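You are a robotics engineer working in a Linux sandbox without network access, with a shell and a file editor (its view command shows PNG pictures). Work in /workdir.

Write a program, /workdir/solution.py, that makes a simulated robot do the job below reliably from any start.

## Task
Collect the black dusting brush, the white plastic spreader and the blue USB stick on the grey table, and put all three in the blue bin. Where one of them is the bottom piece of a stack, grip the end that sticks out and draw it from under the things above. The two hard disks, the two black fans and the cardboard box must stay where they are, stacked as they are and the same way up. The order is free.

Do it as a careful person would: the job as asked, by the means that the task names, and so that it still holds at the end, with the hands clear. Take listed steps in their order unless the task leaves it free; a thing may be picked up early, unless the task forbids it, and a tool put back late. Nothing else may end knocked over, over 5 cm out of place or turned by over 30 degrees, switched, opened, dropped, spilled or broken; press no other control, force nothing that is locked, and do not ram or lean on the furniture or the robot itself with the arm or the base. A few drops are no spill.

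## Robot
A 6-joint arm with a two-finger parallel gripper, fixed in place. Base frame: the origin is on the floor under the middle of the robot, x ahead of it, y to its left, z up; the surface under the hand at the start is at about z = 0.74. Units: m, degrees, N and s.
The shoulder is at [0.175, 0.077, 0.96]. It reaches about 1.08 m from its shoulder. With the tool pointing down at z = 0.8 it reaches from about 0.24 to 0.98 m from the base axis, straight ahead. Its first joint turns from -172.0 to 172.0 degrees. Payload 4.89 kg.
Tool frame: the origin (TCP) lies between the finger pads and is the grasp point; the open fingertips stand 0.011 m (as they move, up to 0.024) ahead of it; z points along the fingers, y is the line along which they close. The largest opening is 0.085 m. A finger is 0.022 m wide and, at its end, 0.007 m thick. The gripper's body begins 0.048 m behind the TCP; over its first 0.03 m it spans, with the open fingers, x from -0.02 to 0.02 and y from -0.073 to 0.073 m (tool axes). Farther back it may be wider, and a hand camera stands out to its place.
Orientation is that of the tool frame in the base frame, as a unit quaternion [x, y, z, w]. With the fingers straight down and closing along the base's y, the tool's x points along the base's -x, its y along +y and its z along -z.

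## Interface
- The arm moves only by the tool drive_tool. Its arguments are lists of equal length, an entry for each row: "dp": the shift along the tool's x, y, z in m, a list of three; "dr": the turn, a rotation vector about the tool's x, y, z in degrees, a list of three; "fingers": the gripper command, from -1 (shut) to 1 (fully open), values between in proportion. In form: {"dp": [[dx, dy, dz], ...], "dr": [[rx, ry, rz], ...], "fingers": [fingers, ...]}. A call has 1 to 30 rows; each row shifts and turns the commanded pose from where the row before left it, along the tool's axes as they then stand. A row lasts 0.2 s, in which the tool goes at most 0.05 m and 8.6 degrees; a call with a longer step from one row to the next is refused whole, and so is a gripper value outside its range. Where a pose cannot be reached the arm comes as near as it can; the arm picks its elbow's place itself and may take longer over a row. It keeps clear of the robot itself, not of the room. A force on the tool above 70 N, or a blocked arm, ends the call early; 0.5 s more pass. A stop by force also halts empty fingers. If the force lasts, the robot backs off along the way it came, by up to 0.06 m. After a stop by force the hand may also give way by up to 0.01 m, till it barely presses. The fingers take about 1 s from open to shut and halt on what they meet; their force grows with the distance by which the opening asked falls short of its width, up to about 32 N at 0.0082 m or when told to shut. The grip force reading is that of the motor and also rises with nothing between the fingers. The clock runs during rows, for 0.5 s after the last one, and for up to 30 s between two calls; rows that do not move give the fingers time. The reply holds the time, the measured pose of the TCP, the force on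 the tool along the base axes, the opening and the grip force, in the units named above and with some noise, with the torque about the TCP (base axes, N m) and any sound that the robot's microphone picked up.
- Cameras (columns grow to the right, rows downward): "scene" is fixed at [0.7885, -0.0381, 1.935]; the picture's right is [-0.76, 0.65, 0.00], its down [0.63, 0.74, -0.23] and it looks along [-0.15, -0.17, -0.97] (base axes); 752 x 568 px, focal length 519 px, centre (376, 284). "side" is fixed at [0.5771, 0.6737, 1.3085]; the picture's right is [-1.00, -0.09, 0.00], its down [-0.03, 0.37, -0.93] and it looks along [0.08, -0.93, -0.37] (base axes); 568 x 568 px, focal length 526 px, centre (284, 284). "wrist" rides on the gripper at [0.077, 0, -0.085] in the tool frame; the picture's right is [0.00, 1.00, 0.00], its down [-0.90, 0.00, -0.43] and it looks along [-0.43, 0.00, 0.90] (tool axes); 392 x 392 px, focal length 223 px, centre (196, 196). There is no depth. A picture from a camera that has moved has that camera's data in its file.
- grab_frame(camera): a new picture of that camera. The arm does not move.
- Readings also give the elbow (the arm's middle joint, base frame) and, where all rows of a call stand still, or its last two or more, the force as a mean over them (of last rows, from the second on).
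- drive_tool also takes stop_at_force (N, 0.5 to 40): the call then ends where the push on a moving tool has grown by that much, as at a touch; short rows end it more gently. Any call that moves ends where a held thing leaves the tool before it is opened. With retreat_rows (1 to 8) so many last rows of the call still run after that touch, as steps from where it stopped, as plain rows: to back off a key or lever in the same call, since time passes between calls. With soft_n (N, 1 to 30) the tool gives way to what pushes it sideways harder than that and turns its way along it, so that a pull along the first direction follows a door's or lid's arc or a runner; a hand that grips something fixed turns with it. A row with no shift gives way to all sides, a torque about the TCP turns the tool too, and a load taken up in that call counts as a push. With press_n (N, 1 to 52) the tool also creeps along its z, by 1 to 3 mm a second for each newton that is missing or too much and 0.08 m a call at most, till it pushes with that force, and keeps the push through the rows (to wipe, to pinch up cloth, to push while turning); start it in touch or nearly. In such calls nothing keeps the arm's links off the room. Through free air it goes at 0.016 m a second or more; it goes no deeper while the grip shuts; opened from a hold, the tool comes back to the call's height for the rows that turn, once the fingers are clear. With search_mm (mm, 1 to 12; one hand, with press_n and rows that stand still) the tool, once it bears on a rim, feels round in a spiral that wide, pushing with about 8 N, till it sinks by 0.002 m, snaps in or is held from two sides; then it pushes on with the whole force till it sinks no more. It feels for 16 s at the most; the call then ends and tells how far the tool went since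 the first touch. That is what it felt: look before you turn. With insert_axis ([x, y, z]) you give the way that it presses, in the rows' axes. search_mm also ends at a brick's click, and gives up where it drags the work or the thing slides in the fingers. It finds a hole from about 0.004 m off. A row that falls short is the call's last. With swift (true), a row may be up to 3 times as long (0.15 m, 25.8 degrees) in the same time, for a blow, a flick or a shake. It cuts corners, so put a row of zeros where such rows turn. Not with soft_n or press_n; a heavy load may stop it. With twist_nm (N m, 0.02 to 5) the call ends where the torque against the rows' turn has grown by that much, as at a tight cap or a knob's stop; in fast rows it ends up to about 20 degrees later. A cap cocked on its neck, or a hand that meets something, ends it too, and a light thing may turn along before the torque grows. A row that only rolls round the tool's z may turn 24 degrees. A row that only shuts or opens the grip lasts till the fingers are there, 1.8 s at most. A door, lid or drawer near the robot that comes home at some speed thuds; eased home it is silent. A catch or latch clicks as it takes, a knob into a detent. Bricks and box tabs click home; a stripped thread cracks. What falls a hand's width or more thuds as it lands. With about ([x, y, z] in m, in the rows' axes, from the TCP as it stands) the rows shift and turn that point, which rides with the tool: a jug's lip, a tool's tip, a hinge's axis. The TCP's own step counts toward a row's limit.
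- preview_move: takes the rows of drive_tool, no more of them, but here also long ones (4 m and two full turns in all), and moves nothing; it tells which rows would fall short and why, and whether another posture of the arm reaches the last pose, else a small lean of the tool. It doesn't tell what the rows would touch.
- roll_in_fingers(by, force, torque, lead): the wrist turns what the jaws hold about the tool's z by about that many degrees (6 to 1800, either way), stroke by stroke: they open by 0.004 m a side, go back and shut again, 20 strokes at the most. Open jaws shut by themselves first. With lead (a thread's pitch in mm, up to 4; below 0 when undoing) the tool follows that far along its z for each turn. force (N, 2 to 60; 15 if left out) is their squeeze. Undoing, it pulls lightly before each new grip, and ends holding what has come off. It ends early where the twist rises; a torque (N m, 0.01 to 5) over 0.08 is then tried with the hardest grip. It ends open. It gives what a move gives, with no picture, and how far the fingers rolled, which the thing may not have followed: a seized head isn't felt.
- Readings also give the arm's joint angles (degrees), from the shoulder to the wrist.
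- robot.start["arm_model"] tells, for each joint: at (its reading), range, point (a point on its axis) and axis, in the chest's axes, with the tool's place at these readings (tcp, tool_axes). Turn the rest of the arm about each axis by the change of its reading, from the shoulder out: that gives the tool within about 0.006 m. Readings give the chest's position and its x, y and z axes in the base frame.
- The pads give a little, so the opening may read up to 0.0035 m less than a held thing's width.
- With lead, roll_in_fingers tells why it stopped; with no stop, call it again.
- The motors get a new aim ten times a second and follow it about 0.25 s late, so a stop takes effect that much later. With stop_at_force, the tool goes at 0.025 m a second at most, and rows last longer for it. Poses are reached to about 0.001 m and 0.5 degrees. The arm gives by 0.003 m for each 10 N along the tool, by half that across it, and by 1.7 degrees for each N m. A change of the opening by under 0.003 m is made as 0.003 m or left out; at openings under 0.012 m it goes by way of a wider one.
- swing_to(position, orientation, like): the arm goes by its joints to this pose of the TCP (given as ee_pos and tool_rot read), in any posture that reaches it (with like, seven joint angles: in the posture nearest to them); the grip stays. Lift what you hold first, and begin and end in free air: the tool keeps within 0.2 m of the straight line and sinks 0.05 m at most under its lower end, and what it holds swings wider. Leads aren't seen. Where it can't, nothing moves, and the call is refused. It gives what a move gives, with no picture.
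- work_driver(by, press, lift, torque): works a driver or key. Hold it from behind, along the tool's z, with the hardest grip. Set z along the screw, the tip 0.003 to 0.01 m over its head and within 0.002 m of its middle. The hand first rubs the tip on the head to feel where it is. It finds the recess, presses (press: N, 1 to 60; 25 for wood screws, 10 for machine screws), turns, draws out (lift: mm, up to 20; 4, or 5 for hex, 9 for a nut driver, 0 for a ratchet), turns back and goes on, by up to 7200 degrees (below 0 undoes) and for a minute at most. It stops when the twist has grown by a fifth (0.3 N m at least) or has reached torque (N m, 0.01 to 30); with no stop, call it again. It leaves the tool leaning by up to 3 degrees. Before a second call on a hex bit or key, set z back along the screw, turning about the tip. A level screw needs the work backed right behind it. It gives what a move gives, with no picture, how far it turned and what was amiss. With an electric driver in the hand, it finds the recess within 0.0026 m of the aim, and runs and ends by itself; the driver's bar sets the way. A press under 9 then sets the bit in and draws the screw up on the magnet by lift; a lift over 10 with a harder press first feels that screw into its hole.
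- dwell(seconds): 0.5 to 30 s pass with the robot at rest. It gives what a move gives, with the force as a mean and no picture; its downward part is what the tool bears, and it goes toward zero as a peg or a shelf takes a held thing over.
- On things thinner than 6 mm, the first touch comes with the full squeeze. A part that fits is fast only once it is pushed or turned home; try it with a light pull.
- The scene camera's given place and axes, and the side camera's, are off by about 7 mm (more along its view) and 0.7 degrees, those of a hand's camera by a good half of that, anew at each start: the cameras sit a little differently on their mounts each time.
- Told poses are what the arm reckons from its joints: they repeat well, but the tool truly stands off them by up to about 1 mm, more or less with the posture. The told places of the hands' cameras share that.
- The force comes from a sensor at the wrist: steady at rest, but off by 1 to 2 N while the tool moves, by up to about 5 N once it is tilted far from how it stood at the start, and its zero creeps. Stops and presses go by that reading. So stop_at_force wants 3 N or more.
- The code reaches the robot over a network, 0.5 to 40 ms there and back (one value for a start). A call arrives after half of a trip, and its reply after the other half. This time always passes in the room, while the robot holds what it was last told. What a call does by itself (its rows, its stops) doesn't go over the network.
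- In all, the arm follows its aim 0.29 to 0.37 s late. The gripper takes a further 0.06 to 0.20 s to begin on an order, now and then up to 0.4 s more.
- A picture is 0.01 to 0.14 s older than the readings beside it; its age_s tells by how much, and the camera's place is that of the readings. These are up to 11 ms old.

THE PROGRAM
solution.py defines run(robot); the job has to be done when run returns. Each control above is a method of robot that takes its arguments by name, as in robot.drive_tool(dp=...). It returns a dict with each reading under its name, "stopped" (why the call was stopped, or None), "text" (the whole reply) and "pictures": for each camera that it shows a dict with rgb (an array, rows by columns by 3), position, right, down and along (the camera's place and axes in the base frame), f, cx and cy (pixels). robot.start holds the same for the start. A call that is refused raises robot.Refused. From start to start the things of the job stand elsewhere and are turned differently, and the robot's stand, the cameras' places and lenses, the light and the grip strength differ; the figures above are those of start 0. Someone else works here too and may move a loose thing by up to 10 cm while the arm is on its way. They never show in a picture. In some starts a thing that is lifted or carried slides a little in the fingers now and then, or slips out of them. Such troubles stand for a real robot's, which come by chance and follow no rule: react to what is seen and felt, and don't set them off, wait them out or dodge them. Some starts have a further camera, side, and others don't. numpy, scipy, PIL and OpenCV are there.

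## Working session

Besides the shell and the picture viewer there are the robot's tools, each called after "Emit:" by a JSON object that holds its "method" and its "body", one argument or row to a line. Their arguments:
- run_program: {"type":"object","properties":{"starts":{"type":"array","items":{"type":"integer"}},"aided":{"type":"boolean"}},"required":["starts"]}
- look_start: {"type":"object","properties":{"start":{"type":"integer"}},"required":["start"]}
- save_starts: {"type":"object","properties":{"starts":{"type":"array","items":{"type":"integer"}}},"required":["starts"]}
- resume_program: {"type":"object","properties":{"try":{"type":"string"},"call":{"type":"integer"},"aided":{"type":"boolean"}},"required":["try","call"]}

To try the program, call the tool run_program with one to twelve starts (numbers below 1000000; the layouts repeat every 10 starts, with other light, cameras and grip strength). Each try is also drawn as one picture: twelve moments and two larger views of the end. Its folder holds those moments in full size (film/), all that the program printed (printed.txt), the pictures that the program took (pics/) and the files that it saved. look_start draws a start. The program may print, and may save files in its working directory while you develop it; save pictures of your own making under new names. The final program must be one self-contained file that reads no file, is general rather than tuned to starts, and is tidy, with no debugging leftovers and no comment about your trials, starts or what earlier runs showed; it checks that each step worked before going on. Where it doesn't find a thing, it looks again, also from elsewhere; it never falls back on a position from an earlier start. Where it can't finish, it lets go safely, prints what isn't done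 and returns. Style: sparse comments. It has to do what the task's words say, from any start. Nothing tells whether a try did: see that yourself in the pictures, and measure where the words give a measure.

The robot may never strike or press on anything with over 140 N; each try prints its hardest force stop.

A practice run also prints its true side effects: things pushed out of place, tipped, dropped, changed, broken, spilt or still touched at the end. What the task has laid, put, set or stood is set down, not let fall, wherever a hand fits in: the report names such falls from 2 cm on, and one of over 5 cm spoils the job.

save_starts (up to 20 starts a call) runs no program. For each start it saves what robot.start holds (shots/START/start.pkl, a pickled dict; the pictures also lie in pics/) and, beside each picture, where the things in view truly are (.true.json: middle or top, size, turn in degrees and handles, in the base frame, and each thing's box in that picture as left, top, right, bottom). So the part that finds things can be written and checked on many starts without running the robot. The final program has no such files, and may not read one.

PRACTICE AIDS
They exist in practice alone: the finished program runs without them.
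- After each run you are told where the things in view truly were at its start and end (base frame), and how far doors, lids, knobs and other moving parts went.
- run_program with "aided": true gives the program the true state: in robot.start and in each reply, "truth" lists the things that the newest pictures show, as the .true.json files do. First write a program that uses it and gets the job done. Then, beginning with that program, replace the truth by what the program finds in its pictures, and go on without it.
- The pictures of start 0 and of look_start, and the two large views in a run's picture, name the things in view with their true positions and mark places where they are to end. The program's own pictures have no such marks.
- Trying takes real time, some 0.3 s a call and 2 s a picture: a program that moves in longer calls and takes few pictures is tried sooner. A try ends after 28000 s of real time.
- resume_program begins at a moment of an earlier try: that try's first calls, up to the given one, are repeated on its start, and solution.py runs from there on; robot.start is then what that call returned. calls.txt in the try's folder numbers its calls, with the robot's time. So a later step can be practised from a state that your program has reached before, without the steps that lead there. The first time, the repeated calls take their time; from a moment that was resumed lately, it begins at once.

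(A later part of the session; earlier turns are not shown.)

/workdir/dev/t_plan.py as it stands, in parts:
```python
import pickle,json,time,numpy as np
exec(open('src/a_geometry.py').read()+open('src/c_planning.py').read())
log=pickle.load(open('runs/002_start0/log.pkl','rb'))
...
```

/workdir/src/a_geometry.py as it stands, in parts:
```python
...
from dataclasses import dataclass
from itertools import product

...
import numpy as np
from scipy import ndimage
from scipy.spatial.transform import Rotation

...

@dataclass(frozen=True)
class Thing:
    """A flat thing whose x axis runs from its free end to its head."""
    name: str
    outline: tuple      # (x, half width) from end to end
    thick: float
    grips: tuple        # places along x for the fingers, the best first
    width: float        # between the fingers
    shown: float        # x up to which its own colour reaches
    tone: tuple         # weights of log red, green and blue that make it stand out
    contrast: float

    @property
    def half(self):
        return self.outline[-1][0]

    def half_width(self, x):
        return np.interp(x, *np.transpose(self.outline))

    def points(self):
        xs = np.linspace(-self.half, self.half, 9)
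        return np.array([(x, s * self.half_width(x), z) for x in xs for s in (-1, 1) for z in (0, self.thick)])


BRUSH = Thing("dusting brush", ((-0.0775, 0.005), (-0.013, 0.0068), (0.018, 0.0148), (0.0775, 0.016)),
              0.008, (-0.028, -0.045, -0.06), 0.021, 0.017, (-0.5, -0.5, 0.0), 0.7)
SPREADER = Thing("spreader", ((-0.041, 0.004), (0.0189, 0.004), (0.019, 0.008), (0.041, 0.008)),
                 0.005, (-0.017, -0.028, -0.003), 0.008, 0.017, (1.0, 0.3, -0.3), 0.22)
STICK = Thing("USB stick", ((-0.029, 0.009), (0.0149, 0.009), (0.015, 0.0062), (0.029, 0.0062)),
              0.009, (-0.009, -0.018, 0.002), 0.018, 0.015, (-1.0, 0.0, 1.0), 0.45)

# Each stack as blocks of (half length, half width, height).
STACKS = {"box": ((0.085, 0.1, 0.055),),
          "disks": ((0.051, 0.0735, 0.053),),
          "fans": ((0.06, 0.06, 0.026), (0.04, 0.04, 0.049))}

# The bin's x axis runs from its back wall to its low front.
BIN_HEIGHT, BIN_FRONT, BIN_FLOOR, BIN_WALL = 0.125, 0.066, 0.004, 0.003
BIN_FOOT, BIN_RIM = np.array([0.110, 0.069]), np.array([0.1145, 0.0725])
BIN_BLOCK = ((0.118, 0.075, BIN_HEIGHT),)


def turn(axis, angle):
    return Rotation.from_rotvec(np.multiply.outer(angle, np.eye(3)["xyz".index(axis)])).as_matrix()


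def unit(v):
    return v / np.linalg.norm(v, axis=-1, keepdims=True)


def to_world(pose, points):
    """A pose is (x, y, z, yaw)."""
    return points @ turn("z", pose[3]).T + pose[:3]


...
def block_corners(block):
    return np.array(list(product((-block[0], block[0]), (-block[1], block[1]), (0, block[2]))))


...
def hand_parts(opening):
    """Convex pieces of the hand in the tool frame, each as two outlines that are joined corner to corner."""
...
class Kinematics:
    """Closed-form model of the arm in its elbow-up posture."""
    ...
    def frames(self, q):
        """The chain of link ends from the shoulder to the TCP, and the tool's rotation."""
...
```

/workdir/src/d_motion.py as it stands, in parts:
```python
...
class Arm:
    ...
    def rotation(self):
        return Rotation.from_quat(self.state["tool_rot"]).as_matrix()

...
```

```bash
cd /workdir && cat dev/aided.py dev/logger.py dev/lib0.py dev/mont.py dev/brief.py; ls runs runs/005_start0 shots/0 shots/0/pics
```

```text
NAMES = {BRUSH: 'dusting brush', SPREADER: 'paste spreader', STICK: 'usb stick'}
def run(robot):
    arm = Arm(robot); K = arm.kinematics; T = {}
    def look(cam):
        r = robot.grab_frame(camera=cam)
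        for t in r['truth']:
            if 'yaw' in t: T[t['name']] = np.array([*t['centre'][:2], .74, np.radians(t['yaw'])])
        return {'box': T['boxed dvd drive'], 'disks': T['yellow-tagged hard disk'], 'fans': T['large case fan']}, T['blue spares bin'] - [0, 0, 0, np.pi / 2]
    laid = np.zeros((0, 3))
    for thing in (STICK, SPREADER, BRUSH):
        for attempt in range(4):
            try:
                arm.rise(.74 + HOVER); arm.set_jaws(.085)
                stacks, b = look('scene')
                for _ in range(2):
                    pose = T[NAMES[thing]]
                    pick = plan_pick(K, pick_options(K, thing, pose, stacks, b, thing.grips), b, laid)
                    p, R = pick.grip.tool_pose(pose)
                    arm.travel(np.append(p[:2], .74 + HOVER), R)
                    stacks, b = look('wrist')
                    if np.abs(T[NAMES[thing]] - pose).max() < .003: break
                    print('moved at hover', thing.name)
                arm.fingers = (thing.width + pick.spread) / .0425 - 1
                arm.move(p + .06 * UP, R); stacks, b = look('wrist')
                if np.abs(T[NAMES[thing]] - pose).max() > .003: raise Setback('moved at low')
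                arm.move(p + .012 * UP, R, .02)
                if not arm.feel(p - .008 * UP, R, .002): raise Setback('no table')
                up = (fingertip(thing.width) - fingertip(arm.opening)) * -R[2, 2] + .0008
                NOTE('touch dz', arm.position[2] + up - p[2])
                pose = pose + [0, 0, arm.position[2] + up - p[2], 0]
                arm.move(*pick.grip.tool_pose(pose))
                arm.set_jaws(0)
                if not arm.holds(thing): raise Setback('missed')
                raised, drawn = drawn_poses(pick, pose)
                if pick.ramp: arm.move(*raised, .004)
                if pick.draw: arm.move(*drawn, .045 if pick.ramp else .01)
                look('wrist')
                arm.rise(.74 + HOVER)
                if not arm.holds(thing): raise Setback('lost at lift')
                look('wrist'); stacks, b = look('scene')
                for _ in range(3):
                    pl = plan_placing(K, pick.grip, b, laid); p, R = pl.tool_pose(b)
                    arm.travel(np.append(p[:2], .74 + HOVER), R)
                    stacks, b2 = look('wrist')
                    if np.abs(b2 - b).max() < .003: break
                    print('bin moved'); b = b2
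                if not arm.holds(thing): raise Setback('lost at hover')
                arm.move(np.append(p[:2], .74 + .16), R); look('wrist')
                t = arm.feel(p - .01 * UP, R, .005)
                NOTE('placed dz', t, arm.position[2] - p[2], 'room', pl.room)
                look('wrist')
                arm.set_jaws(arm.opening + RELEASE); look('wrist')
                arm.rise(.74 + HOVER); look('wrist')
                laid = np.concatenate([laid, pick.grip.thing_points(pl.position, pl.rotation)[::2]])
                break
            except Setback as e:
                print(thing.name, e)
    arm.set_jaws(.085); look('wrist'); look('scene')


import pickle as _pickle, time as _time, traceback as _tb
class _Logged:
    def __init__(s, robot):
        s.r = robot; s.start = robot.start; s.Refused = robot.Refused; s.log = [('start', {}, robot.start)]; s.f = open('dev.txt', 'w')
    def note(s, *a):
        print(*a, file=s.f); s.f.flush()
    def __getattr__(s, name):
        def call(**kw):
            r = getattr(s.r, name)(**kw)
            s.log.append((name, kw, r))
            tr = ' '.join(f"{t['name'][:3]}{t['centre']}{t['yaw']:.0f}/{t['tilt']}" for t in r.get('truth', []) if t['name'][:4] in ('dust', 'past', 'usb ', 'blue'))
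            if name == 'drive_tool':
                s.note(len(s.log) - 1, r['time'], f"rows {len(kw['dp'])}", 'G' if 'stop_at_force' in kw else '', r['ee_pos'], r['ft_force'], r['opening'], r['finger_force'], (r['stopped'] or '')[:60], r.get('sound', ''), tr)
            else:
                s.note(len(s.log) - 1, name, kw if name == 'grab_frame' else '', tr)
            return r
        return call
_run = run
def run(robot):
    global NOTE
    L = _Logged(robot); NOTE = L.note
    try:
        _run(L)
    finally:
        _pickle.dump(L.log, open('log.pkl', 'wb'))
import numpy as np, pickle
from scipy.spatial.transform import Rotation as Rot

def frame(yaw, tilt=0.0):
    """x axis (camera side) points along yaw; tilt>0 leans the hand's back toward +x"""
    c, s = np.cos(yaw), np.sin(yaw)
    R = np.array([[c, s, 0], [s, -c, 0], [0, 0, -1.0]]).T
    return R @ Rot.from_rotvec([0, -tilt, 0]).as_matrix()

class A:
    def __init__(s, robot):
        s.r = robot; s.last = robot.start; s.g = 1.0; s.log = []
    @property
    def p(s): return np.array(s.last['ee_pos'])
    @property
    def R(s): return Rot.from_quat(s.last['tool_rot']).as_matrix()
    def go(s, p, R, g=None, step=0.04, **kw):
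        if g is not None: s.g = g
        p0, R0 = s.p, s.R
        rv = Rot.from_matrix(R0.T @ R).as_rotvec()
        n = int(max(1, np.ceil(np.linalg.norm(p - p0) / step), np.ceil(np.degrees(np.linalg.norm(rv)) / 8)))
        dp = [(R0 @ Rot.from_rotvec(rv * i / n).as_matrix()).T @ (p - p0) / n for i in range(n)]
        dr = [np.degrees(rv) / n] * n
        for k in range(0, n, 30):
            s.last = s.r.drive_tool(dp=[list(map(float, d)) for d in dp[k:k+30]], dr=[list(map(float, d)) for d in dr[k:k+30]], fingers=[s.g] * len(dp[k:k+30]), **kw)
            if s.last['stopped']: print('stopped', s.last['stopped']); break
        print('go', np.round(p, 4), '->', s.last['ee_pos'], s.last['joint angles'], s.last['ft_force'], s.last['opening'], s.last['finger_force'], s.last['time'])
        return s.last
    def grip(s, g, n=1):
        s.g = g
        s.last = s.r.drive_tool(dp=[[0,0,0]]*n, dr=[[0,0,0]]*n, fingers=[g]*n)
        print('grip', g, s.last['opening'], s.last['finger_force'], s.last['ft_force'], s.last['time'])
    def pic(s, cam, tag=''):
        r = s.r.grab_frame(camera=cam)
        s.log.append((tag, cam, r))
        return r
import sys
from PIL import Image, ImageDraw
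def mont(files, out, cols=3, scale=1.0):
    ims=[Image.open(f).convert('RGB') if isinstance(f,str) else Image.fromarray(f) for f in files]
    ims=[im.resize((int(im.width*scale),int(im.height*scale)),Image.BICUBIC) for im in ims]
    w=max(i.width for i in ims); h=max(i.height for i in ims)
    W=Image.new('RGB',(w*cols,h*((len(ims)+cols-1)//cols)))
    for j,im in enumerate(ims):
        W.paste(im,((j%cols)*w,(j//cols)*h))
        if isinstance(files[j],str): ImageDraw.Draw(W).text(((j%cols)*w+3,(j//cols)*h+3),files[j].split('/')[-1],fill=(255,255,0))
    W.save(out)
if __name__=='__main__':
    mont(sys.argv[4:],sys.argv[1],int(sys.argv[2]),float(sys.argv[3]))
import sys,re
f,a,b,keep=sys.argv[1],int(sys.argv[2]),int(sys.argv[3]),sys.argv[4].split(',')
n=0
for l in open(f'runs/{f}/dev.txt'):
    m=re.match(r'(\d+) ',l)
    if m: n=int(m.group(1))
    if a<=n<=b:
        l=re.sub(r'(dus|pas|usb|blu)\[[^\]]*\]\S*',lambda m:m.group(0) if m.group(1) in keep else '',l.rstrip())
        print(re.sub(r' +',' ',l).replace(', ',',').replace("grab_frame {'camera': ",'pic ').replace('stopped in row','stop')[:170])
runs:
002_start0
003_start0
004_start0
004_start1
004_start2
004_start3
004_start4
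004_start5
004_start6
004_start7
005_start0
005_start1
005_start7
005_start9

runs/005_start0:
calls.txt
dev.txt
film
film.png
log.pkl
pics
printed.txt
solution.py

shots/0:
pics
start.pkl

shots/0/pics:
000_scene.json
000_scene.png
000_scene.true.json
000_side.json
000_side.png
000_side.true.json
000_wrist.json
000_wrist.png
000_wrist.true.json
```

```bash
cd /workdir && python dev/mont.py /tmp/m.png 3 0.85 shots/{0,1,2,3,4,5}/pics/000_scene.png; cat shots/0/pics/000_scene.true.json; cat dev/ba.py
```

```text
{"time_s": 0.0, "things": [{"name": "dusting brush", "centre": [0.692, -0.467, 0.744], "size": [0.155, 0.032, 0.008], "yaw": -135.0, "tilt": 0, "foot_top_z": [0.74, 0.748], "box": [284, 213, 301, 275]}, {"name": "blue spares bin", "centre": [0.955, -0.114, 0.802], "size": [0.15, 0.235, 0.125], "yaw": -87.0, "tilt": 0, "foot_top_z": [0.74, 0.865], "handles": [[0.841, -0.12, 0.805]], "box": [216, 368, 353, 506]}, {"name": "paste spreader", "centre": [0.53, -0.29, 0.743], "size": [0.082, 0.016, 0.005], "yaw": -135.0, "tilt": 0, "foot_top_z": [0.74, 0.745], "box": [386, 244, 391, 273]}, {"name": "usb stick", "centre": [0.403, -0.559, 0.744], "size": [0.058, 0.018, 0.009], "yaw": -135.0, "tilt": 0, "foot_top_z": [0.74, 0.749], "box": [355, 137, 364, 159]}, {"name": "white-tagged hard disk", "centre": [0.601, -0.559, 0.779], "size": [0.102, 0.026, 0.147], "yaw": -135.0, "tilt": 88, "foot_top_z": [0.763, 0.794], "box": [262, 165, 329, 212]}, {"name": "yellow-tagged hard disk", "centre": [0.601, -0.558, 0.753], "size": [0.102, 0.026, 0.147], "yaw": -135.0, "tilt": 89, "foot_top_z": [0.738, 0.767], "box": [264, 176, 330, 216]}, {"name": "large case fan", "centre": [0.474, -0.346, 0.753], "size": [0.12, 0.12, 0.025], "yaw": -135.0, "tilt": 1, "foot_top_z": [0.74, 0.766], "box":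 [365, 198, 419, 252]}, {"name": "small case fan", "centre": [0.474, -0.347, 0.776], "size": [0.08, 0.08, 0.025], "yaw": -135.0, "tilt": 1, "foot_top_z": [0.763, 0.789], "box": [374, 202, 411, 240]}, {"name": "boxed dvd drive", "centre": [0.318, -0.643, 0.767], "size": [0.17, 0.2, 0.055], "yaw": -135.0, "tilt": 0, "foot_top_z": [0.74, 0.795], "box": [320, 62, 406, 140]}, {"name": "small fan rotor", "centre": [0.474, -0.347, 0.777], "moves": "turns", "axis": [-0.01, -0.01, 1.0], "pivot": [0.474, -0.347, 0.773], "now": 0.0, "shut_open": [0.0, 360.0], "box": [378, 206, 408, 234]}, {"name": "large fan rotor", "centre": [0.474, -0.346, 0.754], "moves": "turns", "axis": [-0.01, -0.01, 1.0], "pivot": [0.474, -0.346, 0.75], "now": 0.0, "shut_open": [0.0, 360.0], "box": [369, 202, 415, 245]}]}import pickle,sys,cv2,numpy as np
from scipy.optimize import least_squares
from scipy.spatial.transform import Rotation as Rot
def pics(run):
    L=pickle.load(open(f'runs/{run}/log.pkl','rb'))
    return [r['pictures']['wrist'] for n,k,r in L if 'wrist' in r.get('pictures',{})]
def ba(P):
    sift=cv2.SIFT_create(); F=[]
    for p in P:
        g=cv2.resize(cv2.cvtColor(p['rgb'],cv2.COLOR_RGB2GRAY),None,fx=2,fy=2,interpolation=cv2.INTER_CUBIC)
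        k,d=sift.detectAndCompute(g,None)
        if d is None or len(k)<20: continue
        uv=(np.array([x.pt for x in k])-.25+.5)/2
        F.append((np.column_stack([p['right'],p['down'],p['along']]),p['position'],np.column_stack([(uv-196)/p['f'],np.ones(len(uv))]),d))
    M=[]
    for i in range(len(F)):
        for j in range(i):
            if np.linalg.norm(F[i][1]-F[j][1])<.04: continue
            for a,b in cv2.BFMatcher().knnMatch(F[i][3],F[j][3],k=2):
                if a.distance<.65*b.distance and np.linalg.norm(F[i][2][a.queryIdx]-F[j][2][a.trainIdx])>.03: M.append((i,j,F[i][2][a.queryIdx],F[j][2][a.trainIdx]))
    I,J=np.array([m[0] for m in M]),np.array([m[1] for m in M]); A,B=np.array([m[2] for m in M]),np.array([m[3] for m in M])
    Rs=np.array([f[0] for f in F]); Os=np.array([f[1] for f in F])
    def geo(x):
        R=Rs@Rot.from_rotvec(x[3:]).as_matrix(); O=Os+Rs@x[:3]
        a=np.einsum('nij,nj->ni',R[I],A); b=np.einsum('nij,nj->ni',R[J],B); t=O[J]-O[I]
        n=np.cross(a,b); nn=(n*n).sum(1)
        s=(np.cross(t,b)*n).sum(1)/nn; u=(np.cross(t,a)*n).sum(1)/nn
        return (t*n).sum(1)/np.sqrt(nn)/np.hypot(s,u)*223, O[I]+s[:,None]*a
    e,X=geo(np.zeros(6)); ok=(abs(e)<12)&(X[:,2]>.7)&(X[:,2]<.88)
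    x=np.zeros(6)
    for sc in (3,1,.4):
        x=least_squares(lambda x:np.r_[geo(x)[0][ok],x/[.02,.02,.02,.03,.03,.03]],x,loss='cauchy',f_scale=sc,x_scale=.01).x
    e,X=geo(x); good=ok&(abs(e)<1)
    return x,good.sum(),np.median(abs(e[ok]))
if __name__=='__main__':
    for r in sys.argv[1:]:
        x,n,e=ba(sum([pics(q) for q in r.split('+')],[])); print(r,np.round(x[:3]*1e3,1),np.round(np.degrees(x[3:]),2),n,round(e,2))
```

View /tmp/m.png

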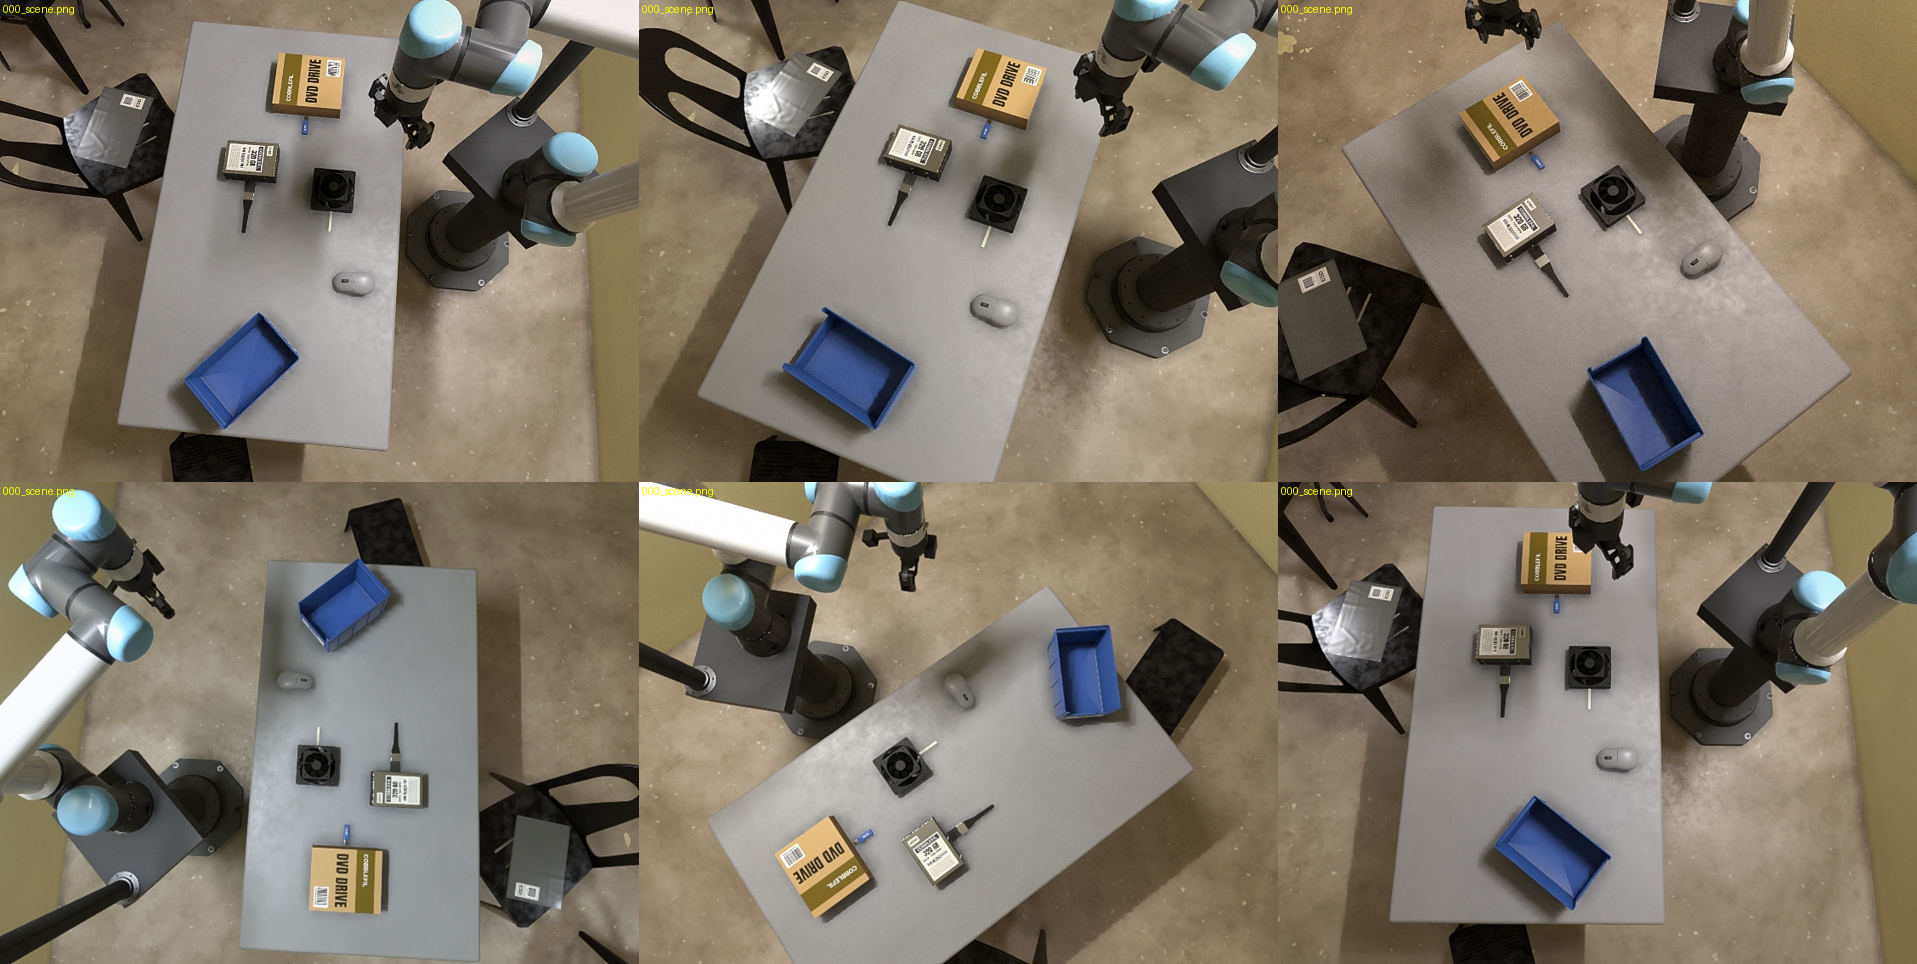

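```bash
cd /workdir && ls runs/005_start0/pics | grep wrist.png | wc -l; python dev/mont.py /tmp/m.png 6 0.8 $(ls runs/005_start0/pics/*wrist.png | head -30)
```

```text
33
```

View /tmp/m.png

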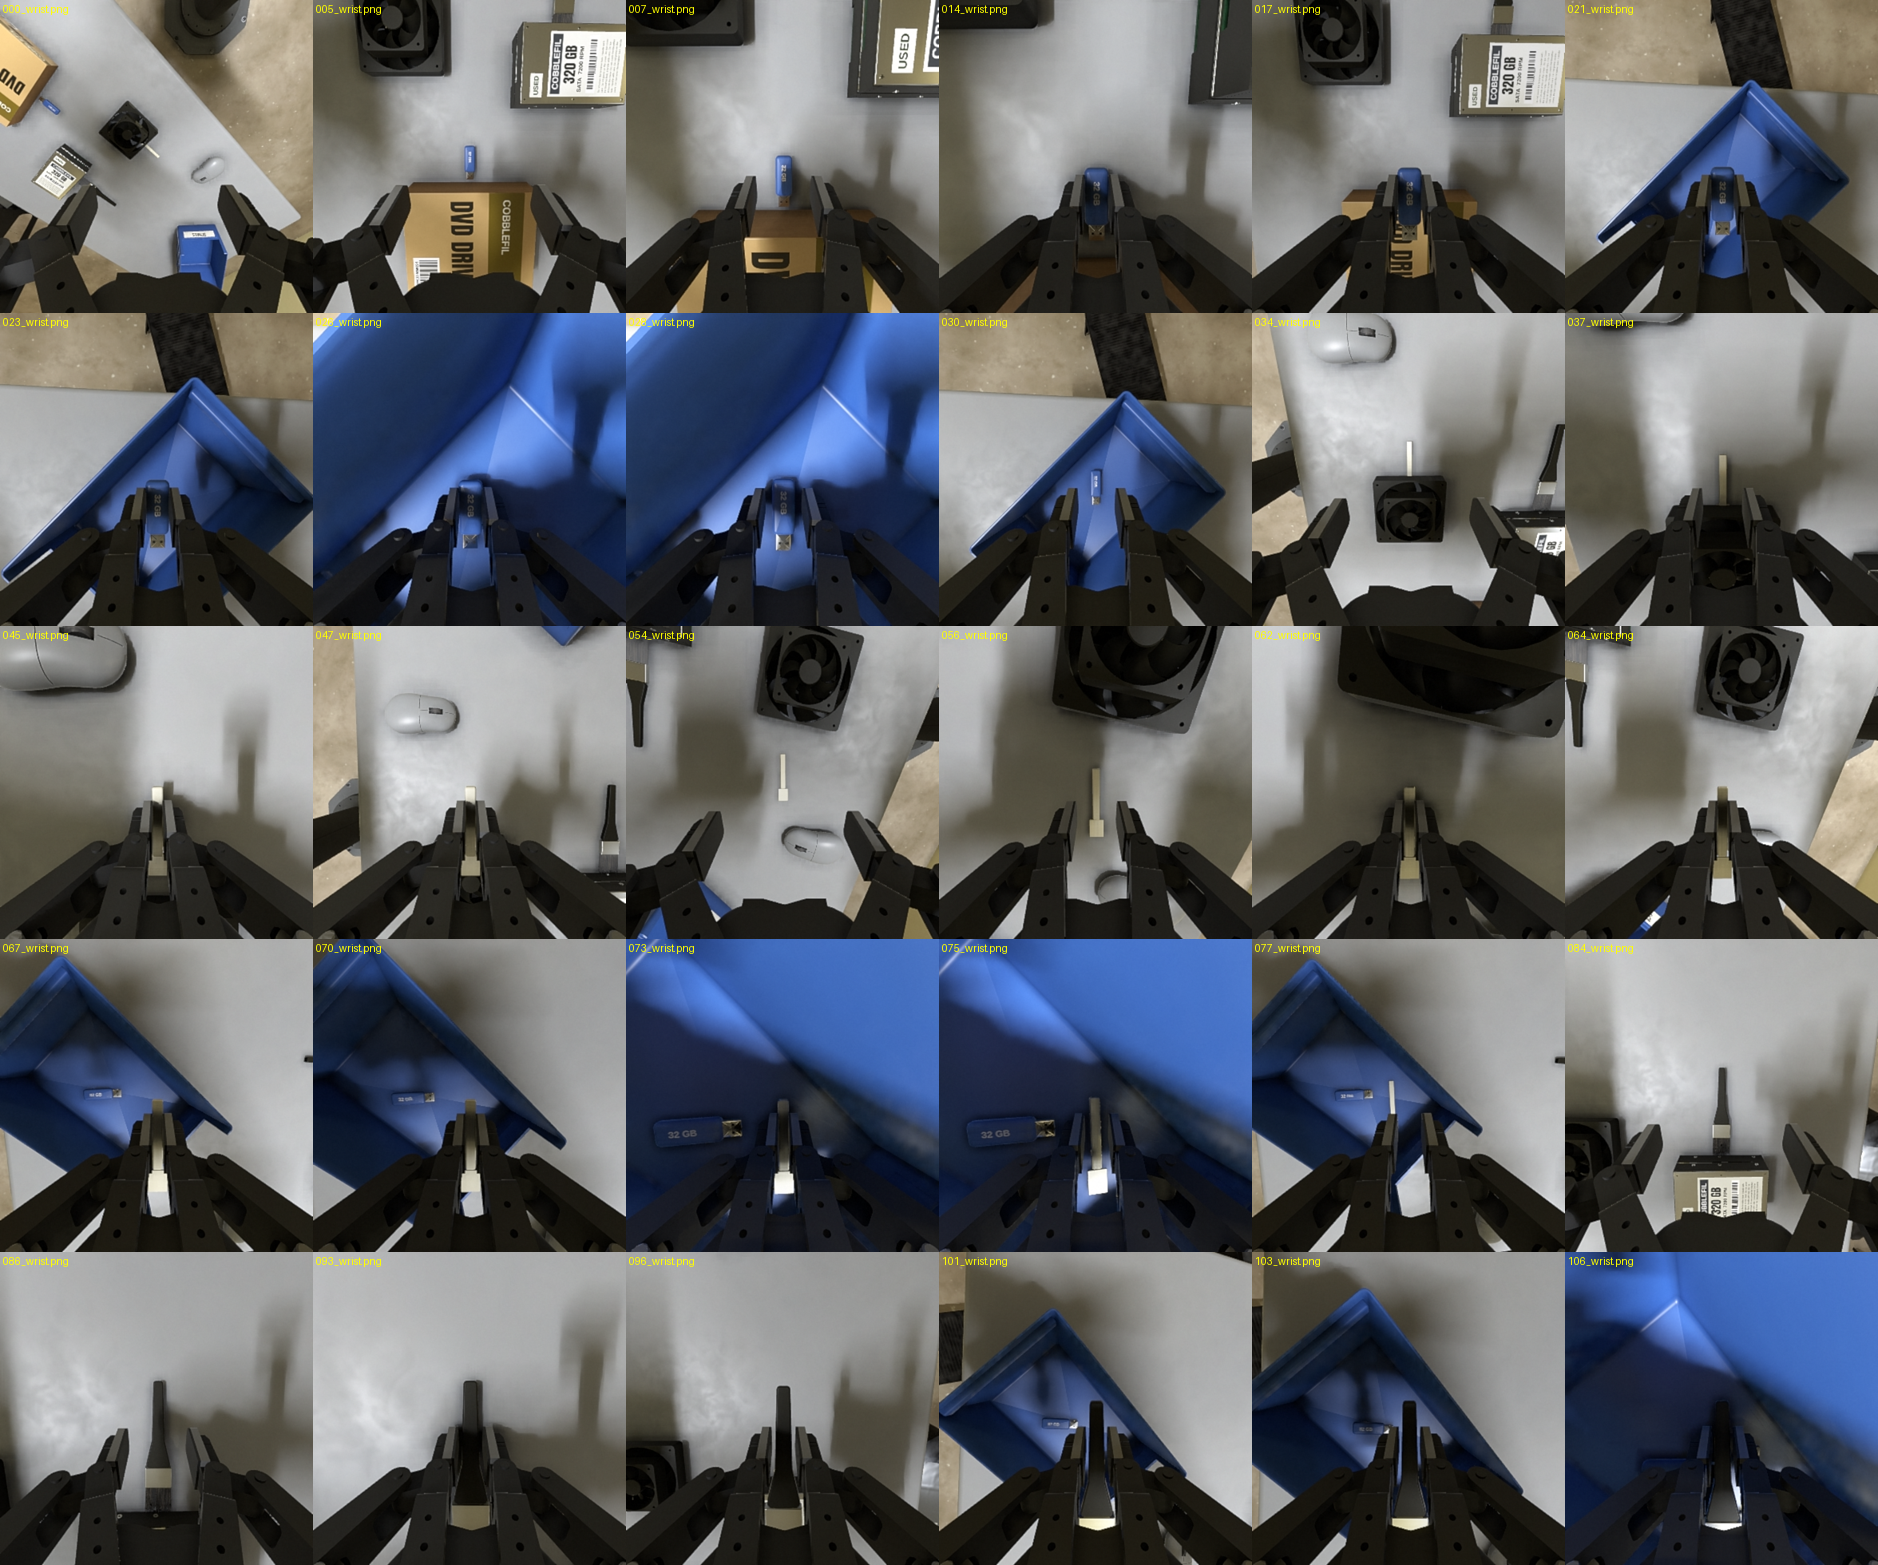

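```bash
cd /workdir && cat > /tmp/tab.py <<'E'
import pickle,numpy as np,json
def back(p,uv,z):
    A=np.column_stack([p['right'],p['down'],p['along']]); d=A@np.array([(uv[0]-p['cx'])/p['f'],(uv[1]-p['cy'])/p['f'],1]); o=np.array(p['position']); return o+d*(z-o[2])/d[2]
for s,c in ((0,[(192,23),(118,423),(388,450)]),(5,[(1435-1278,507-482),(1389-1278,920-482),(1664-1278,923-482),(1655-1278,510-482)]),(3,[(268,560-482),(476,569-482),(479,961-482),(240,946-482)])):
    p=pickle.load(open(f'shots/{s}/start.pkl','rb'))['pictures']['scene']
    P=[back(p,np.array(u)/.85,.74) for u in c]
    print(s,[np.round(np.linalg.norm(P[i]-P[i+1]),3) for i in range(len(P)-1)])
E
python /tmp/tab.py; python - <<'E'
import pickle
L=pickle.load(open('/workdir/runs/005_start0/log.pkl','rb'))
print(L[0][2].keys()); 
for n,k,r in L[:8]:
    print(n,list(r.keys()), {a:b for a,b in list(r['pictures'].values())[0].items() if a!='rgb'} if r.get('pictures') else '')
print(L[4][2]['text'])
E
```

```text
0 [np.float64(1.185), np.float64(0.686)]
5 [np.float64(1.2), np.float64(0.688), np.float64(1.196)]
3 [np.float64(0.692), np.float64(1.209), np.float64(0.687)]
dict_keys(['stopped', 'text', 'time', 'ee_pos', 'tool_rot', 'ft_force', 'wrist_torque', 'opening', 'finger_force', 'joint angles', 'elbow', 'chest position', 'chest axes', 'truth', 'pictures', 'arm_model'])
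start ['stopped', 'text', 'time', 'ee_pos', 'tool_rot', 'ft_force', 'wrist_torque', 'opening', 'finger_force', 'joint angles', 'elbow', 'chest position', 'chest axes', 'truth', 'pictures', 'arm_model'] {'position': array([ 0.7885, -0.0381,  1.935 ]), 'right': array([-0.7633,  0.6461,  0.    ]), 'down': array([ 0.629 ,  0.7431, -0.2284]), 'along': array([-0.1476, -0.1743, -0.9736]), 'f': 518.6, 'cx': 376.0, 'cy': 284.0, 'age_s': 0.114}
drive_tool ['stopped', 'text', 'time', 'ee_pos', 'tool_rot', 'ft_force', 'mean force', 'wrist_torque', 'opening', 'finger_force', 'joint angles', 'elbow', "joints allow a turn about the tool's z of", 'chest position', 'chest axes', 'truth', 'pictures'] 
grab_frame ['stopped', 'text', 'taken', 'truth', 'pictures'] {'position': array([ 0.7885, -0.0381,  1.935 ]), 'right': array([-0.7633,  0.6461,  0.    ]), 'down': array([ 0.629 ,  0.7431, -0.2284]), 'along': array([-0.1476, -0.1743, -0.9736]), 'f': 518.6, 'cx': 376.0, 'cy': 284.0, 'age_s': 0.062}
drive_tool ['stopped', 'text', 'time', 'ee_pos', 'tool_rot', 'ft_force', 'wrist_torque', 'opening', 'finger_force', 'joint angles', 'elbow', "joints allow a turn about the tool's z of", 'chest position', 'chest axes', 'truth', 'pictures'] 
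grab_frame ['stopped', 'text', 'taken', 'truth', 'pictures'] {'position': array([ 0.4459, -0.5166,  1.0369]), 'right': array([ 7.062e-01, -7.080e-01,  3.000e-04]), 'down': array([-0.6983, -0.6963,  0.1664]), 'along': array([-0.1175, -0.1176, -0.986 ]), 'f': 223.4, 'cx': 196.0, 'cy': 196.0, 'age_s': 0.012}
drive_tool ['stopped', 'text', 'time', 'ee_pos', 'tool_rot', 'ft_force', 'wrist_torque', 'opening', 'finger_force', 'joint angles', 'elbow', "joints allow a turn about the tool's z of", 'chest position', 'chest axes', 'truth', 'pictures'] 
grab_frame ['stopped', 'text', 'taken', 'truth', 'pictures'] {'position': array([ 0.4457, -0.5163,  0.9294]), 'right': array([ 0.7071, -0.7071, -0.0022]), 'down': array([-0.6972, -0.6976,  0.1649]), 'along': array([-0.1181, -0.115 , -0.9863]), 'f': 223.4, 'cx': 196.0, 'cy': 196.0, 'age_s': 0.017}
drive_tool ['stopped', 'text', 'time', 'ee_pos', 'tool_rot', 'ft_force', 'wrist_torque', 'opening', 'finger_force', 'joint angles', 'elbow', "joints allow a turn about the tool's z of", 'chest position', 'chest axes', 'truth', 'pictures'] 
taken
```

```bash
cd /workdir && python - <<'E'
s=open('src/a_geometry.py').read()
a=s.index('@dataclass(frozen=True)\nclass Thing'); b=s.index('def turn(')
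new='''@dataclass(frozen=True)
class Shape:
    """An upright prism, mirrored about its x axis. Its pose is (x, y, z of its foot, yaw)."""
    name: str
    outline: tuple              # (x, half width) from end to end
    height: float
    tone: tuple                 # weights of log red, green and blue that make it stand out
    contrast: float             # a clear step in that tone
    grain: float                # step of a search for it
    period: int = 360           # degrees after which it looks the same
    shown: float = np.inf       # x up to which it has that tone
    front: float = np.inf       # height of the wall at its +x end, if that is lower
    taper: float = 0.0          # by which its foot stands in from its top

    @property
    def half(self):
        return self.outline[-1][0]

    def half_width(self, x):
        return np.interp(x, *np.transpose(self.outline))

    def points(self):
        xs = np.linspace(-self.half, self.half, 9)
        return np.array([(x, s * self.half_width(x), z) for x in xs for s in (-1, 1) for z in (0, self.height)])

    @cached_property
    def border(self):
        """Points round the outline and their outward normals, as complex numbers."""
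        side = np.array([complex(x, -y) for x, y in self.outline])
        corners = np.concatenate([side, side[::-1].conj()])
        edges = np.roll(corners, -1) - corners
        spacing = np.abs(edges).sum() / 44
        points, normals = [], []
        for corner, edge in zip(corners, edges):
            count = max(round(abs(edge) / spacing), 3) if abs(edge) > 0.006 else 0
            points += [corner + edge * (i + 1) / (count + 1) for i in range(count)]
            normals += [-1j * edge / abs(edge)] * count
        return np.array(points, np.complex64), np.array(normals, np.complex64)


@dataclass(frozen=True)
class Thing(Shape):
    """A flat thing to be collected; its x axis runs from its free end to its head."""
    grips: tuple = ()           # places along x for the fingers, the best first
    width: float = 0.0          # between the fingers


def oblong(length, width):
    return (-length / 2, width / 2), (length / 2, width / 2)


BLUE, DARK = (-1.0, 0.0, 1.0), (0.0, -0.3, -0.7)
TABLE = Shape("table", oblong(1.2, 0.695), 0.0, BLUE, 0.15, 0.03, period=180)
BIN = Shape("bin", oblong(0.231, 0.148), 0.125, BLUE, 0.4, 0.01, front=0.066, taper=0.004)
BOX = Shape("box", oblong(0.17, 0.2), 0.055, (1.0, 0.0, -1.0), 0.3, 0.012, period=180)
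FANS = Shape("fans", oblong(0.12, 0.12), 0.025, DARK, 0.6, 0.01, period=90)
DISKS = Shape("disks", oblong(0.102, 0.147), 0.053, DARK, 0.35, 0.01, period=180)
STACKS = (BOX, FANS, DISKS)

BRUSH = Thing("dusting brush", ((-0.0775, 0.005), (-0.013, 0.0068), (0.018, 0.0148), (0.0775, 0.016)), 0.008,
              DARK, 0.5, 0.003, shown=0.017, grips=(-0.028, -0.045, -0.06), width=0.021)
SPREADER = Thing("spreader", ((-0.041, 0.004), (0.0189, 0.004), (0.019, 0.008), (0.041, 0.008)), 0.005,
                 (1.0, 0.3, -0.3), 0.13, 0.002, grips=(-0.017, -0.028, -0.003), width=0.008)
STICK = Thing("USB stick", ((-0.029, 0.009), (0.0149, 0.009), (0.015, 0.0062), (0.029, 0.0062)), 0.009,
              BLUE, 0.35, 0.003, shown=0.0149, grips=(-0.009, -0.018, 0.002), width=0.018)

# What the hand keeps clear of, as blocks of (half length, half width, height).
BLOCKS = {BOX: ((0.085, 0.1, 0.055),),
          DISKS: ((0.051, 0.0735, 0.053),),
          FANS: ((0.06, 0.06, 0.026), (0.04, 0.04, 0.049)),
          BIN: ((0.118, 0.075, BIN.height),)}
BIN_FLOOR = 0.004
BIN_INSIDE = np.array([0.104, 0.066])       # half length and half width at its floor


'''
s=s[:a]+new+s[b:]
s=s.replace('from itertools import product','from functools import cached_property\nfrom itertools import product').replace('from scipy import ndimage\n','from scipy.optimize import least_squares\n').replace('    """A pose is (x, y, z, yaw)."""\n','')
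open('src/a_geometry.py','w').write(s)
E
cat > src/b_vision.py <<'E'


# ---------------------------------------------------------------- vision

MOUNT_ERROR = np.array([0.004, 0.004, 0.008, 0.007, 0.007, 0.007])
LINK_RADII = (0.075, 0.075, 0.065, 0.06, 0.06)


@dataclass
class Sighting:
    pose: np.ndarray
    score: float
    share: float        # of its outline that is in sight


class View:
    """A picture and its camera. mount: a shift and a turn, in the camera's axes, that correct its given place."""

    def __init__(self, picture, mount):
        self.picture = picture
        self.focal = float(picture["f"])
        self.centre = np.array([picture["cx"], picture["cy"]], np.float32) - 0.5
        self.colours = np.log(cv2.GaussianBlur(picture["rgb"].astype(np.float32), (0, 0), 0.6) + 8)
        self.remount(mount)

    def remount(self, mount):
        axes = np.column_stack([self.picture[name] for name in ("right", "down", "along")])
        self.origin = (self.picture["position"] + axes @ mount[:3]).astype(np.float32)
        self.axes = (axes @ Rotation.from_rotvec(mount[3:]).as_matrix()).astype(np.float32)

    def project(self, points):
        local = (points - self.origin) @ self.axes
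        return self.focal * local[..., :2] / np.maximum(local[..., 2:], 0.01) + self.centre

    def read(self, pixels):
        """Log colours at an array of pixels; NaN where nothing is in sight."""
        return cv2.remap(self.colours, pixels.astype(np.float32), None, cv2.INTER_LINEAR, borderValue=(np.nan,) * 3)

    def sample(self, places, heights):
        return self.read(self.project(np.stack(np.broadcast_arrays(places.real, places.imag, heights), -1)))

    def hide(self, points):
        cv2.fillConvexPoly(self.colours, cv2.convexHull(self.project(points).round().astype(np.int32)), (np.nan,) * 3)

    def hide_hand(self, position, rotation, opening):
        for part in hand_parts(opening):
            self.hide(part.reshape(-1, 3) @ rotation.T + position)

    def hide_arm(self, chain):
        ball = unit(np.array([p for p in product((-1, 0, 1), repeat=3) if any(p)]))
        for a, b, radius in zip(chain, chain[1:], LINK_RADII):
            self.hide(np.concatenate([a + radius * ball, b + radius * ball]))

    def hide_blocks(self, shape, pose):
        for block in BLOCKS[shape]:
            self.hide(to_world(pose, block_corners(block)))

    def rate(self, shape, poses, reach):
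        """For each pose, how clearly the outline shows (at best 1) and the share of it that is in sight."""
        points, normals = shape.border
        poses = poses.astype(np.float32)
        spin = np.exp(1j * poses[:, 3:])
        places, outward = poses[:, :1] + 1j * poses[:, 1:2] + spin * points, spin * normals
        # A wall that faces the camera ends the silhouette with its foot, any other with its top.
        facing = ((complex(*self.origin[:2]) - places) * outward.conj()).real > 0
        tops = np.where(normals.real > 0.9, min(shape.front, shape.height), shape.height).astype(np.float32)
        heights = poses[:, 2:3] + tops * ~facing
        places = places - outward * facing * np.float32(shape.taper)
        depth = np.float32(min(reach, shape.outline[0][1]))
        steps = self.sample(places - depth * outward, heights) - self.sample(places + np.float32(reach) * outward, heights)
        marks = steps @ np.float32(shape.tone) / shape.contrast
        other = points.real > shape.shown
        marks[:, other] = np.abs(steps[:, other]).max(-1) / 0.3
        seen = np.isfinite(marks).sum(1)
        return np.nansum(np.tanh(marks), axis=1) / (seen + 2), seen / len(points)

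    def search(self, shape, places, z, yaws, least_share, anchor=0.0):
        """The best fit of a shape whose point at x = anchor lies near one of the places."""
        def merit(poses, reach):
            score, share = self.rate(shape, poses, reach)
            return score * np.minimum(share / least_share, 1)

        if not len(places):
            return None
        rough = []
        for yaw in yaws:
            centres = places - anchor * np.exp(1j * yaw)
            poses = np.column_stack(np.broadcast_arrays(centres.real, centres.imag, z, yaw))
            merits = merit(poses, shape.grain)
            rough.append((merits.max(), *poses[merits.argmax()]))
        poses = np.array(sorted(rough)[-24:])[:, 1:]
        moves = np.array(list(product((0, -1, 1), (0, -1, 1), (0,), (0, -1, 1)))) * (1, 1, 1, 1 / shape.half)
        pixel = np.linalg.norm(poses[-1, :3] - self.origin) / self.focal
        for step in shape.grain * 0.7 ** np.arange(1, 12):
            tries = poses[:, None] + step * moves
            merits = merit(tries.reshape(-1, 4), max(1.4 * step, 1.5 * pixel)).reshape(len(poses), -1)
            poses = tries[np.arange(len(poses)), merits.argmax(1)]
        best = poses[[merits.max(1).argmax()]]
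        return Sighting(best[0], merits.max(), self.rate(shape, best, 1.5 * pixel)[1][0])

    def find(self, shape, places, z, least_share=0.5):
        yaws = np.radians(np.linspace(0, shape.period, int(np.radians(shape.period) * shape.half / shape.grain / 1.2),
                                      endpoint=False))
        return self.search(shape, places, z, yaws, least_share)

    def find_thing(self, thing, places, z, least_share=0.5):
        """Tries only places that stand out from their surroundings as its handle would."""
        ring = np.append(0, 1.2 * thing.width * np.exp(2j * np.pi * np.arange(8) / 8))
        tones = np.concatenate([self.sample(part[:, None] + ring, z + thing.height / 2) @ thing.tone
                                for part in np.array_split(places, len(places) // 30000 + 1)])
        relief = np.sort(np.nan_to_num(np.tanh((tones[:, :1] - tones[:, 1:]) / thing.contrast), nan=0.3))[:, 2:].mean(1)
        likely = np.argsort(-relief)[:700]
        yaws = np.radians(np.arange(0, 360, 5))
        return self.search(thing, places[likely], z, yaws, least_share, thing.grips[0])

    def refine(self, shape, pose, span, least_share=0.3):
        yaws = pose[3] + np.radians(np.arange(-9, 10, 3))
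        return self.search(shape, grid(pose, span, span, shape.grain / 2), pose[2], yaws, least_share)


def grid(pose, half_length, half_width, step):
    """Places that cover a rectangle round a pose, as complex numbers."""
    x, y = (np.linspace(-half, half, 2 * int(half / step) + 1) for half in (half_length, half_width))
    return complex(*pose[:2]) + np.exp(1j * pose[3]) * (x[:, None] + 1j * y).ravel()
E
cat > dev/t_scene.py <<'E'
import sys,pickle,time,json
exec(open('src/a_geometry.py').read()+open('src/b_vision.py').read())
NAMES={BRUSH:'dusting brush',SPREADER:'paste spreader',STICK:'usb stick',BOX:'boxed dvd drive',DISKS:'yellow-tagged hard disk',FANS:'large case fan',BIN:'blue spares bin'}
def truth(things,shape):
    for t in things:
        if t['name']==NAMES[shape]: return np.array([*t['centre'][:2],.74,np.radians(t['yaw']-90*(shape is BIN))])
def err(shape,s,T):
    if T is None: return f'{shape.name[:4]} ? {s.score:.2f}'
    d=(np.degrees(s.pose[3]-T[3])+shape.period/2)%shape.period-shape.period/2
    return f'{shape.name[:4]} {(s.pose[0]-T[0])*1e3:.0f},{(s.pose[1]-T[1])*1e3:.0f},{d:.0f} {s.score:.2f}'
def draw(v,found,scale=2):
    im=cv2.resize(v.picture['rgb'],None,fx=scale,fy=scale,interpolation=cv2.INTER_CUBIC)
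    for sh,pose in found.items():
        o=np.array(sh.outline); o=np.r_[o*(1,-1),o[::-1]]
        for z,c in ((0,(0,255,0)),(sh.height,(255,0,0))):
            p=(v.project(to_world(pose,np.c_[o,np.full(len(o),z)]))+.5)*scale-.5
            cv2.polylines(im,[np.round(p*16).astype(np.int32)],True,c,1,cv2.LINE_AA,4)
        if sh is BIN: cv2.circle(im,tuple(((v.project(to_world(pose,np.array([sh.half,0,sh.front])))+.5)*scale).astype(int).tolist()),4,(255,255,0),-1)
    return im
if __name__=='__main__':
  for n in map(int,sys.argv[1:]):
    st=pickle.load(open(f'shots/{n}/start.pkl','rb')); tr=json.load(open(f'shots/{n}/pics/000_scene.true.json'))['things']
    K=Kinematics(st); q=np.radians(np.delete(st['joint angles'],2)); chain,R=K.frames(q)
    v=View(st['pictures']['scene'],np.zeros(6)); v.hide_arm(chain); v.hide_hand(chain[-1],R,st['opening'])
    t0=time.time()
    tab=v.find(TABLE,grid(np.array([.6,0,0,0]),.6,.9,TABLE.grain),.74); out=[f'{n} tab {tab.score:.2f}/{tab.share:.2f} {time.time()-t0:.1f}s']; F={TABLE:tab.pose}
    for sh in (BIN,)+STACKS:
        s=v.find(sh,grid(tab.pose,.56,.31,sh.grain),.74); v.hide_blocks(sh,s.pose); F[sh]=s.pose; out.append(err(sh,s,truth(tr,sh)))
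    out.append(f'{time.time()-t0:.1f}s')
    for th in (BRUSH,SPREADER,STICK):
        s=v.find_thing(th,grid(tab.pose,.59,.34,th.grain),.74); F[th]=s.pose; out.append(err(th,s,truth(tr,th)))
    print(' | '.join(out),f'{time.time()-t0:.1f}s')
    im=draw(v,F); im[cv2.resize(np.isnan(v.colours[...,0]).astype(np.uint8),None,fx=2,fy=2)>0]//=2
    cv2.imwrite(f'/tmp/s{n}.png',im[...,::-1])
E
python dev/t_scene.py 0 1 2 3 4
```

```text
0 tab 0.79/0.89 0.5s | bin 10,4,-1 0.92 | box 12,13,-1 0.80 | fans 11,9,-1 0.91 | disk 11,7,-1 0.70 | 3.4s | dust 5,5,-1 0.89 | spre 10,7,0 0.93 | USB  9,12,-0 0.87 4.3s
1 tab 0.68/0.86 0.4s | bin 4,-0,1 0.86 | box 8,-5,0 0.81 | fans 3,-1,-0 0.91 | disk 10,-2,0 0.74 | 2.5s | dust 2,-2,0 0.90 | spre 1,-1,1 0.93 | USB  4,-2,0 0.87 3.4s
2 tab 0.56/0.86 0.5s | bin -11,7,180 0.90 | box -29,5,-1 0.83 | fans -24,5,0 0.83 | disk -245,-125,89 0.74 | 2.6s | dust -23,4,-1 0.90 | spre -25,6,0 0.93 | USB  -27,4,1 0.83 3.4s
3 tab 0.67/1.00 0.5s | bin 3,2,0 0.69 | box 5,-6,0 0.80 | fans 8,-9,0 0.76 | disk -217,-125,89 0.69 | 2.5s | dust 0,-2,1 0.90 | spre -0,0,-0 0.92 | USB  3,-5,4 0.80 3.3s
4 tab 0.64/0.84 0.5s | bin -5,-8,0 0.77 | box -7,-7,-1 0.80 | fans 2,-12,-1 0.67 | disk 394,464,59 0.73 | 2.5s | dust -9,-10,-1 0.88 | spre -5,-7,-0 0.93 | USB  -7,-8,4 0.78 3.3s
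```

```bash
cd /workdir && python dev/mont.py /tmp/m.png 2 0.66 /tmp/s{0,2,3,4}.png
```

```text
(no output)
```

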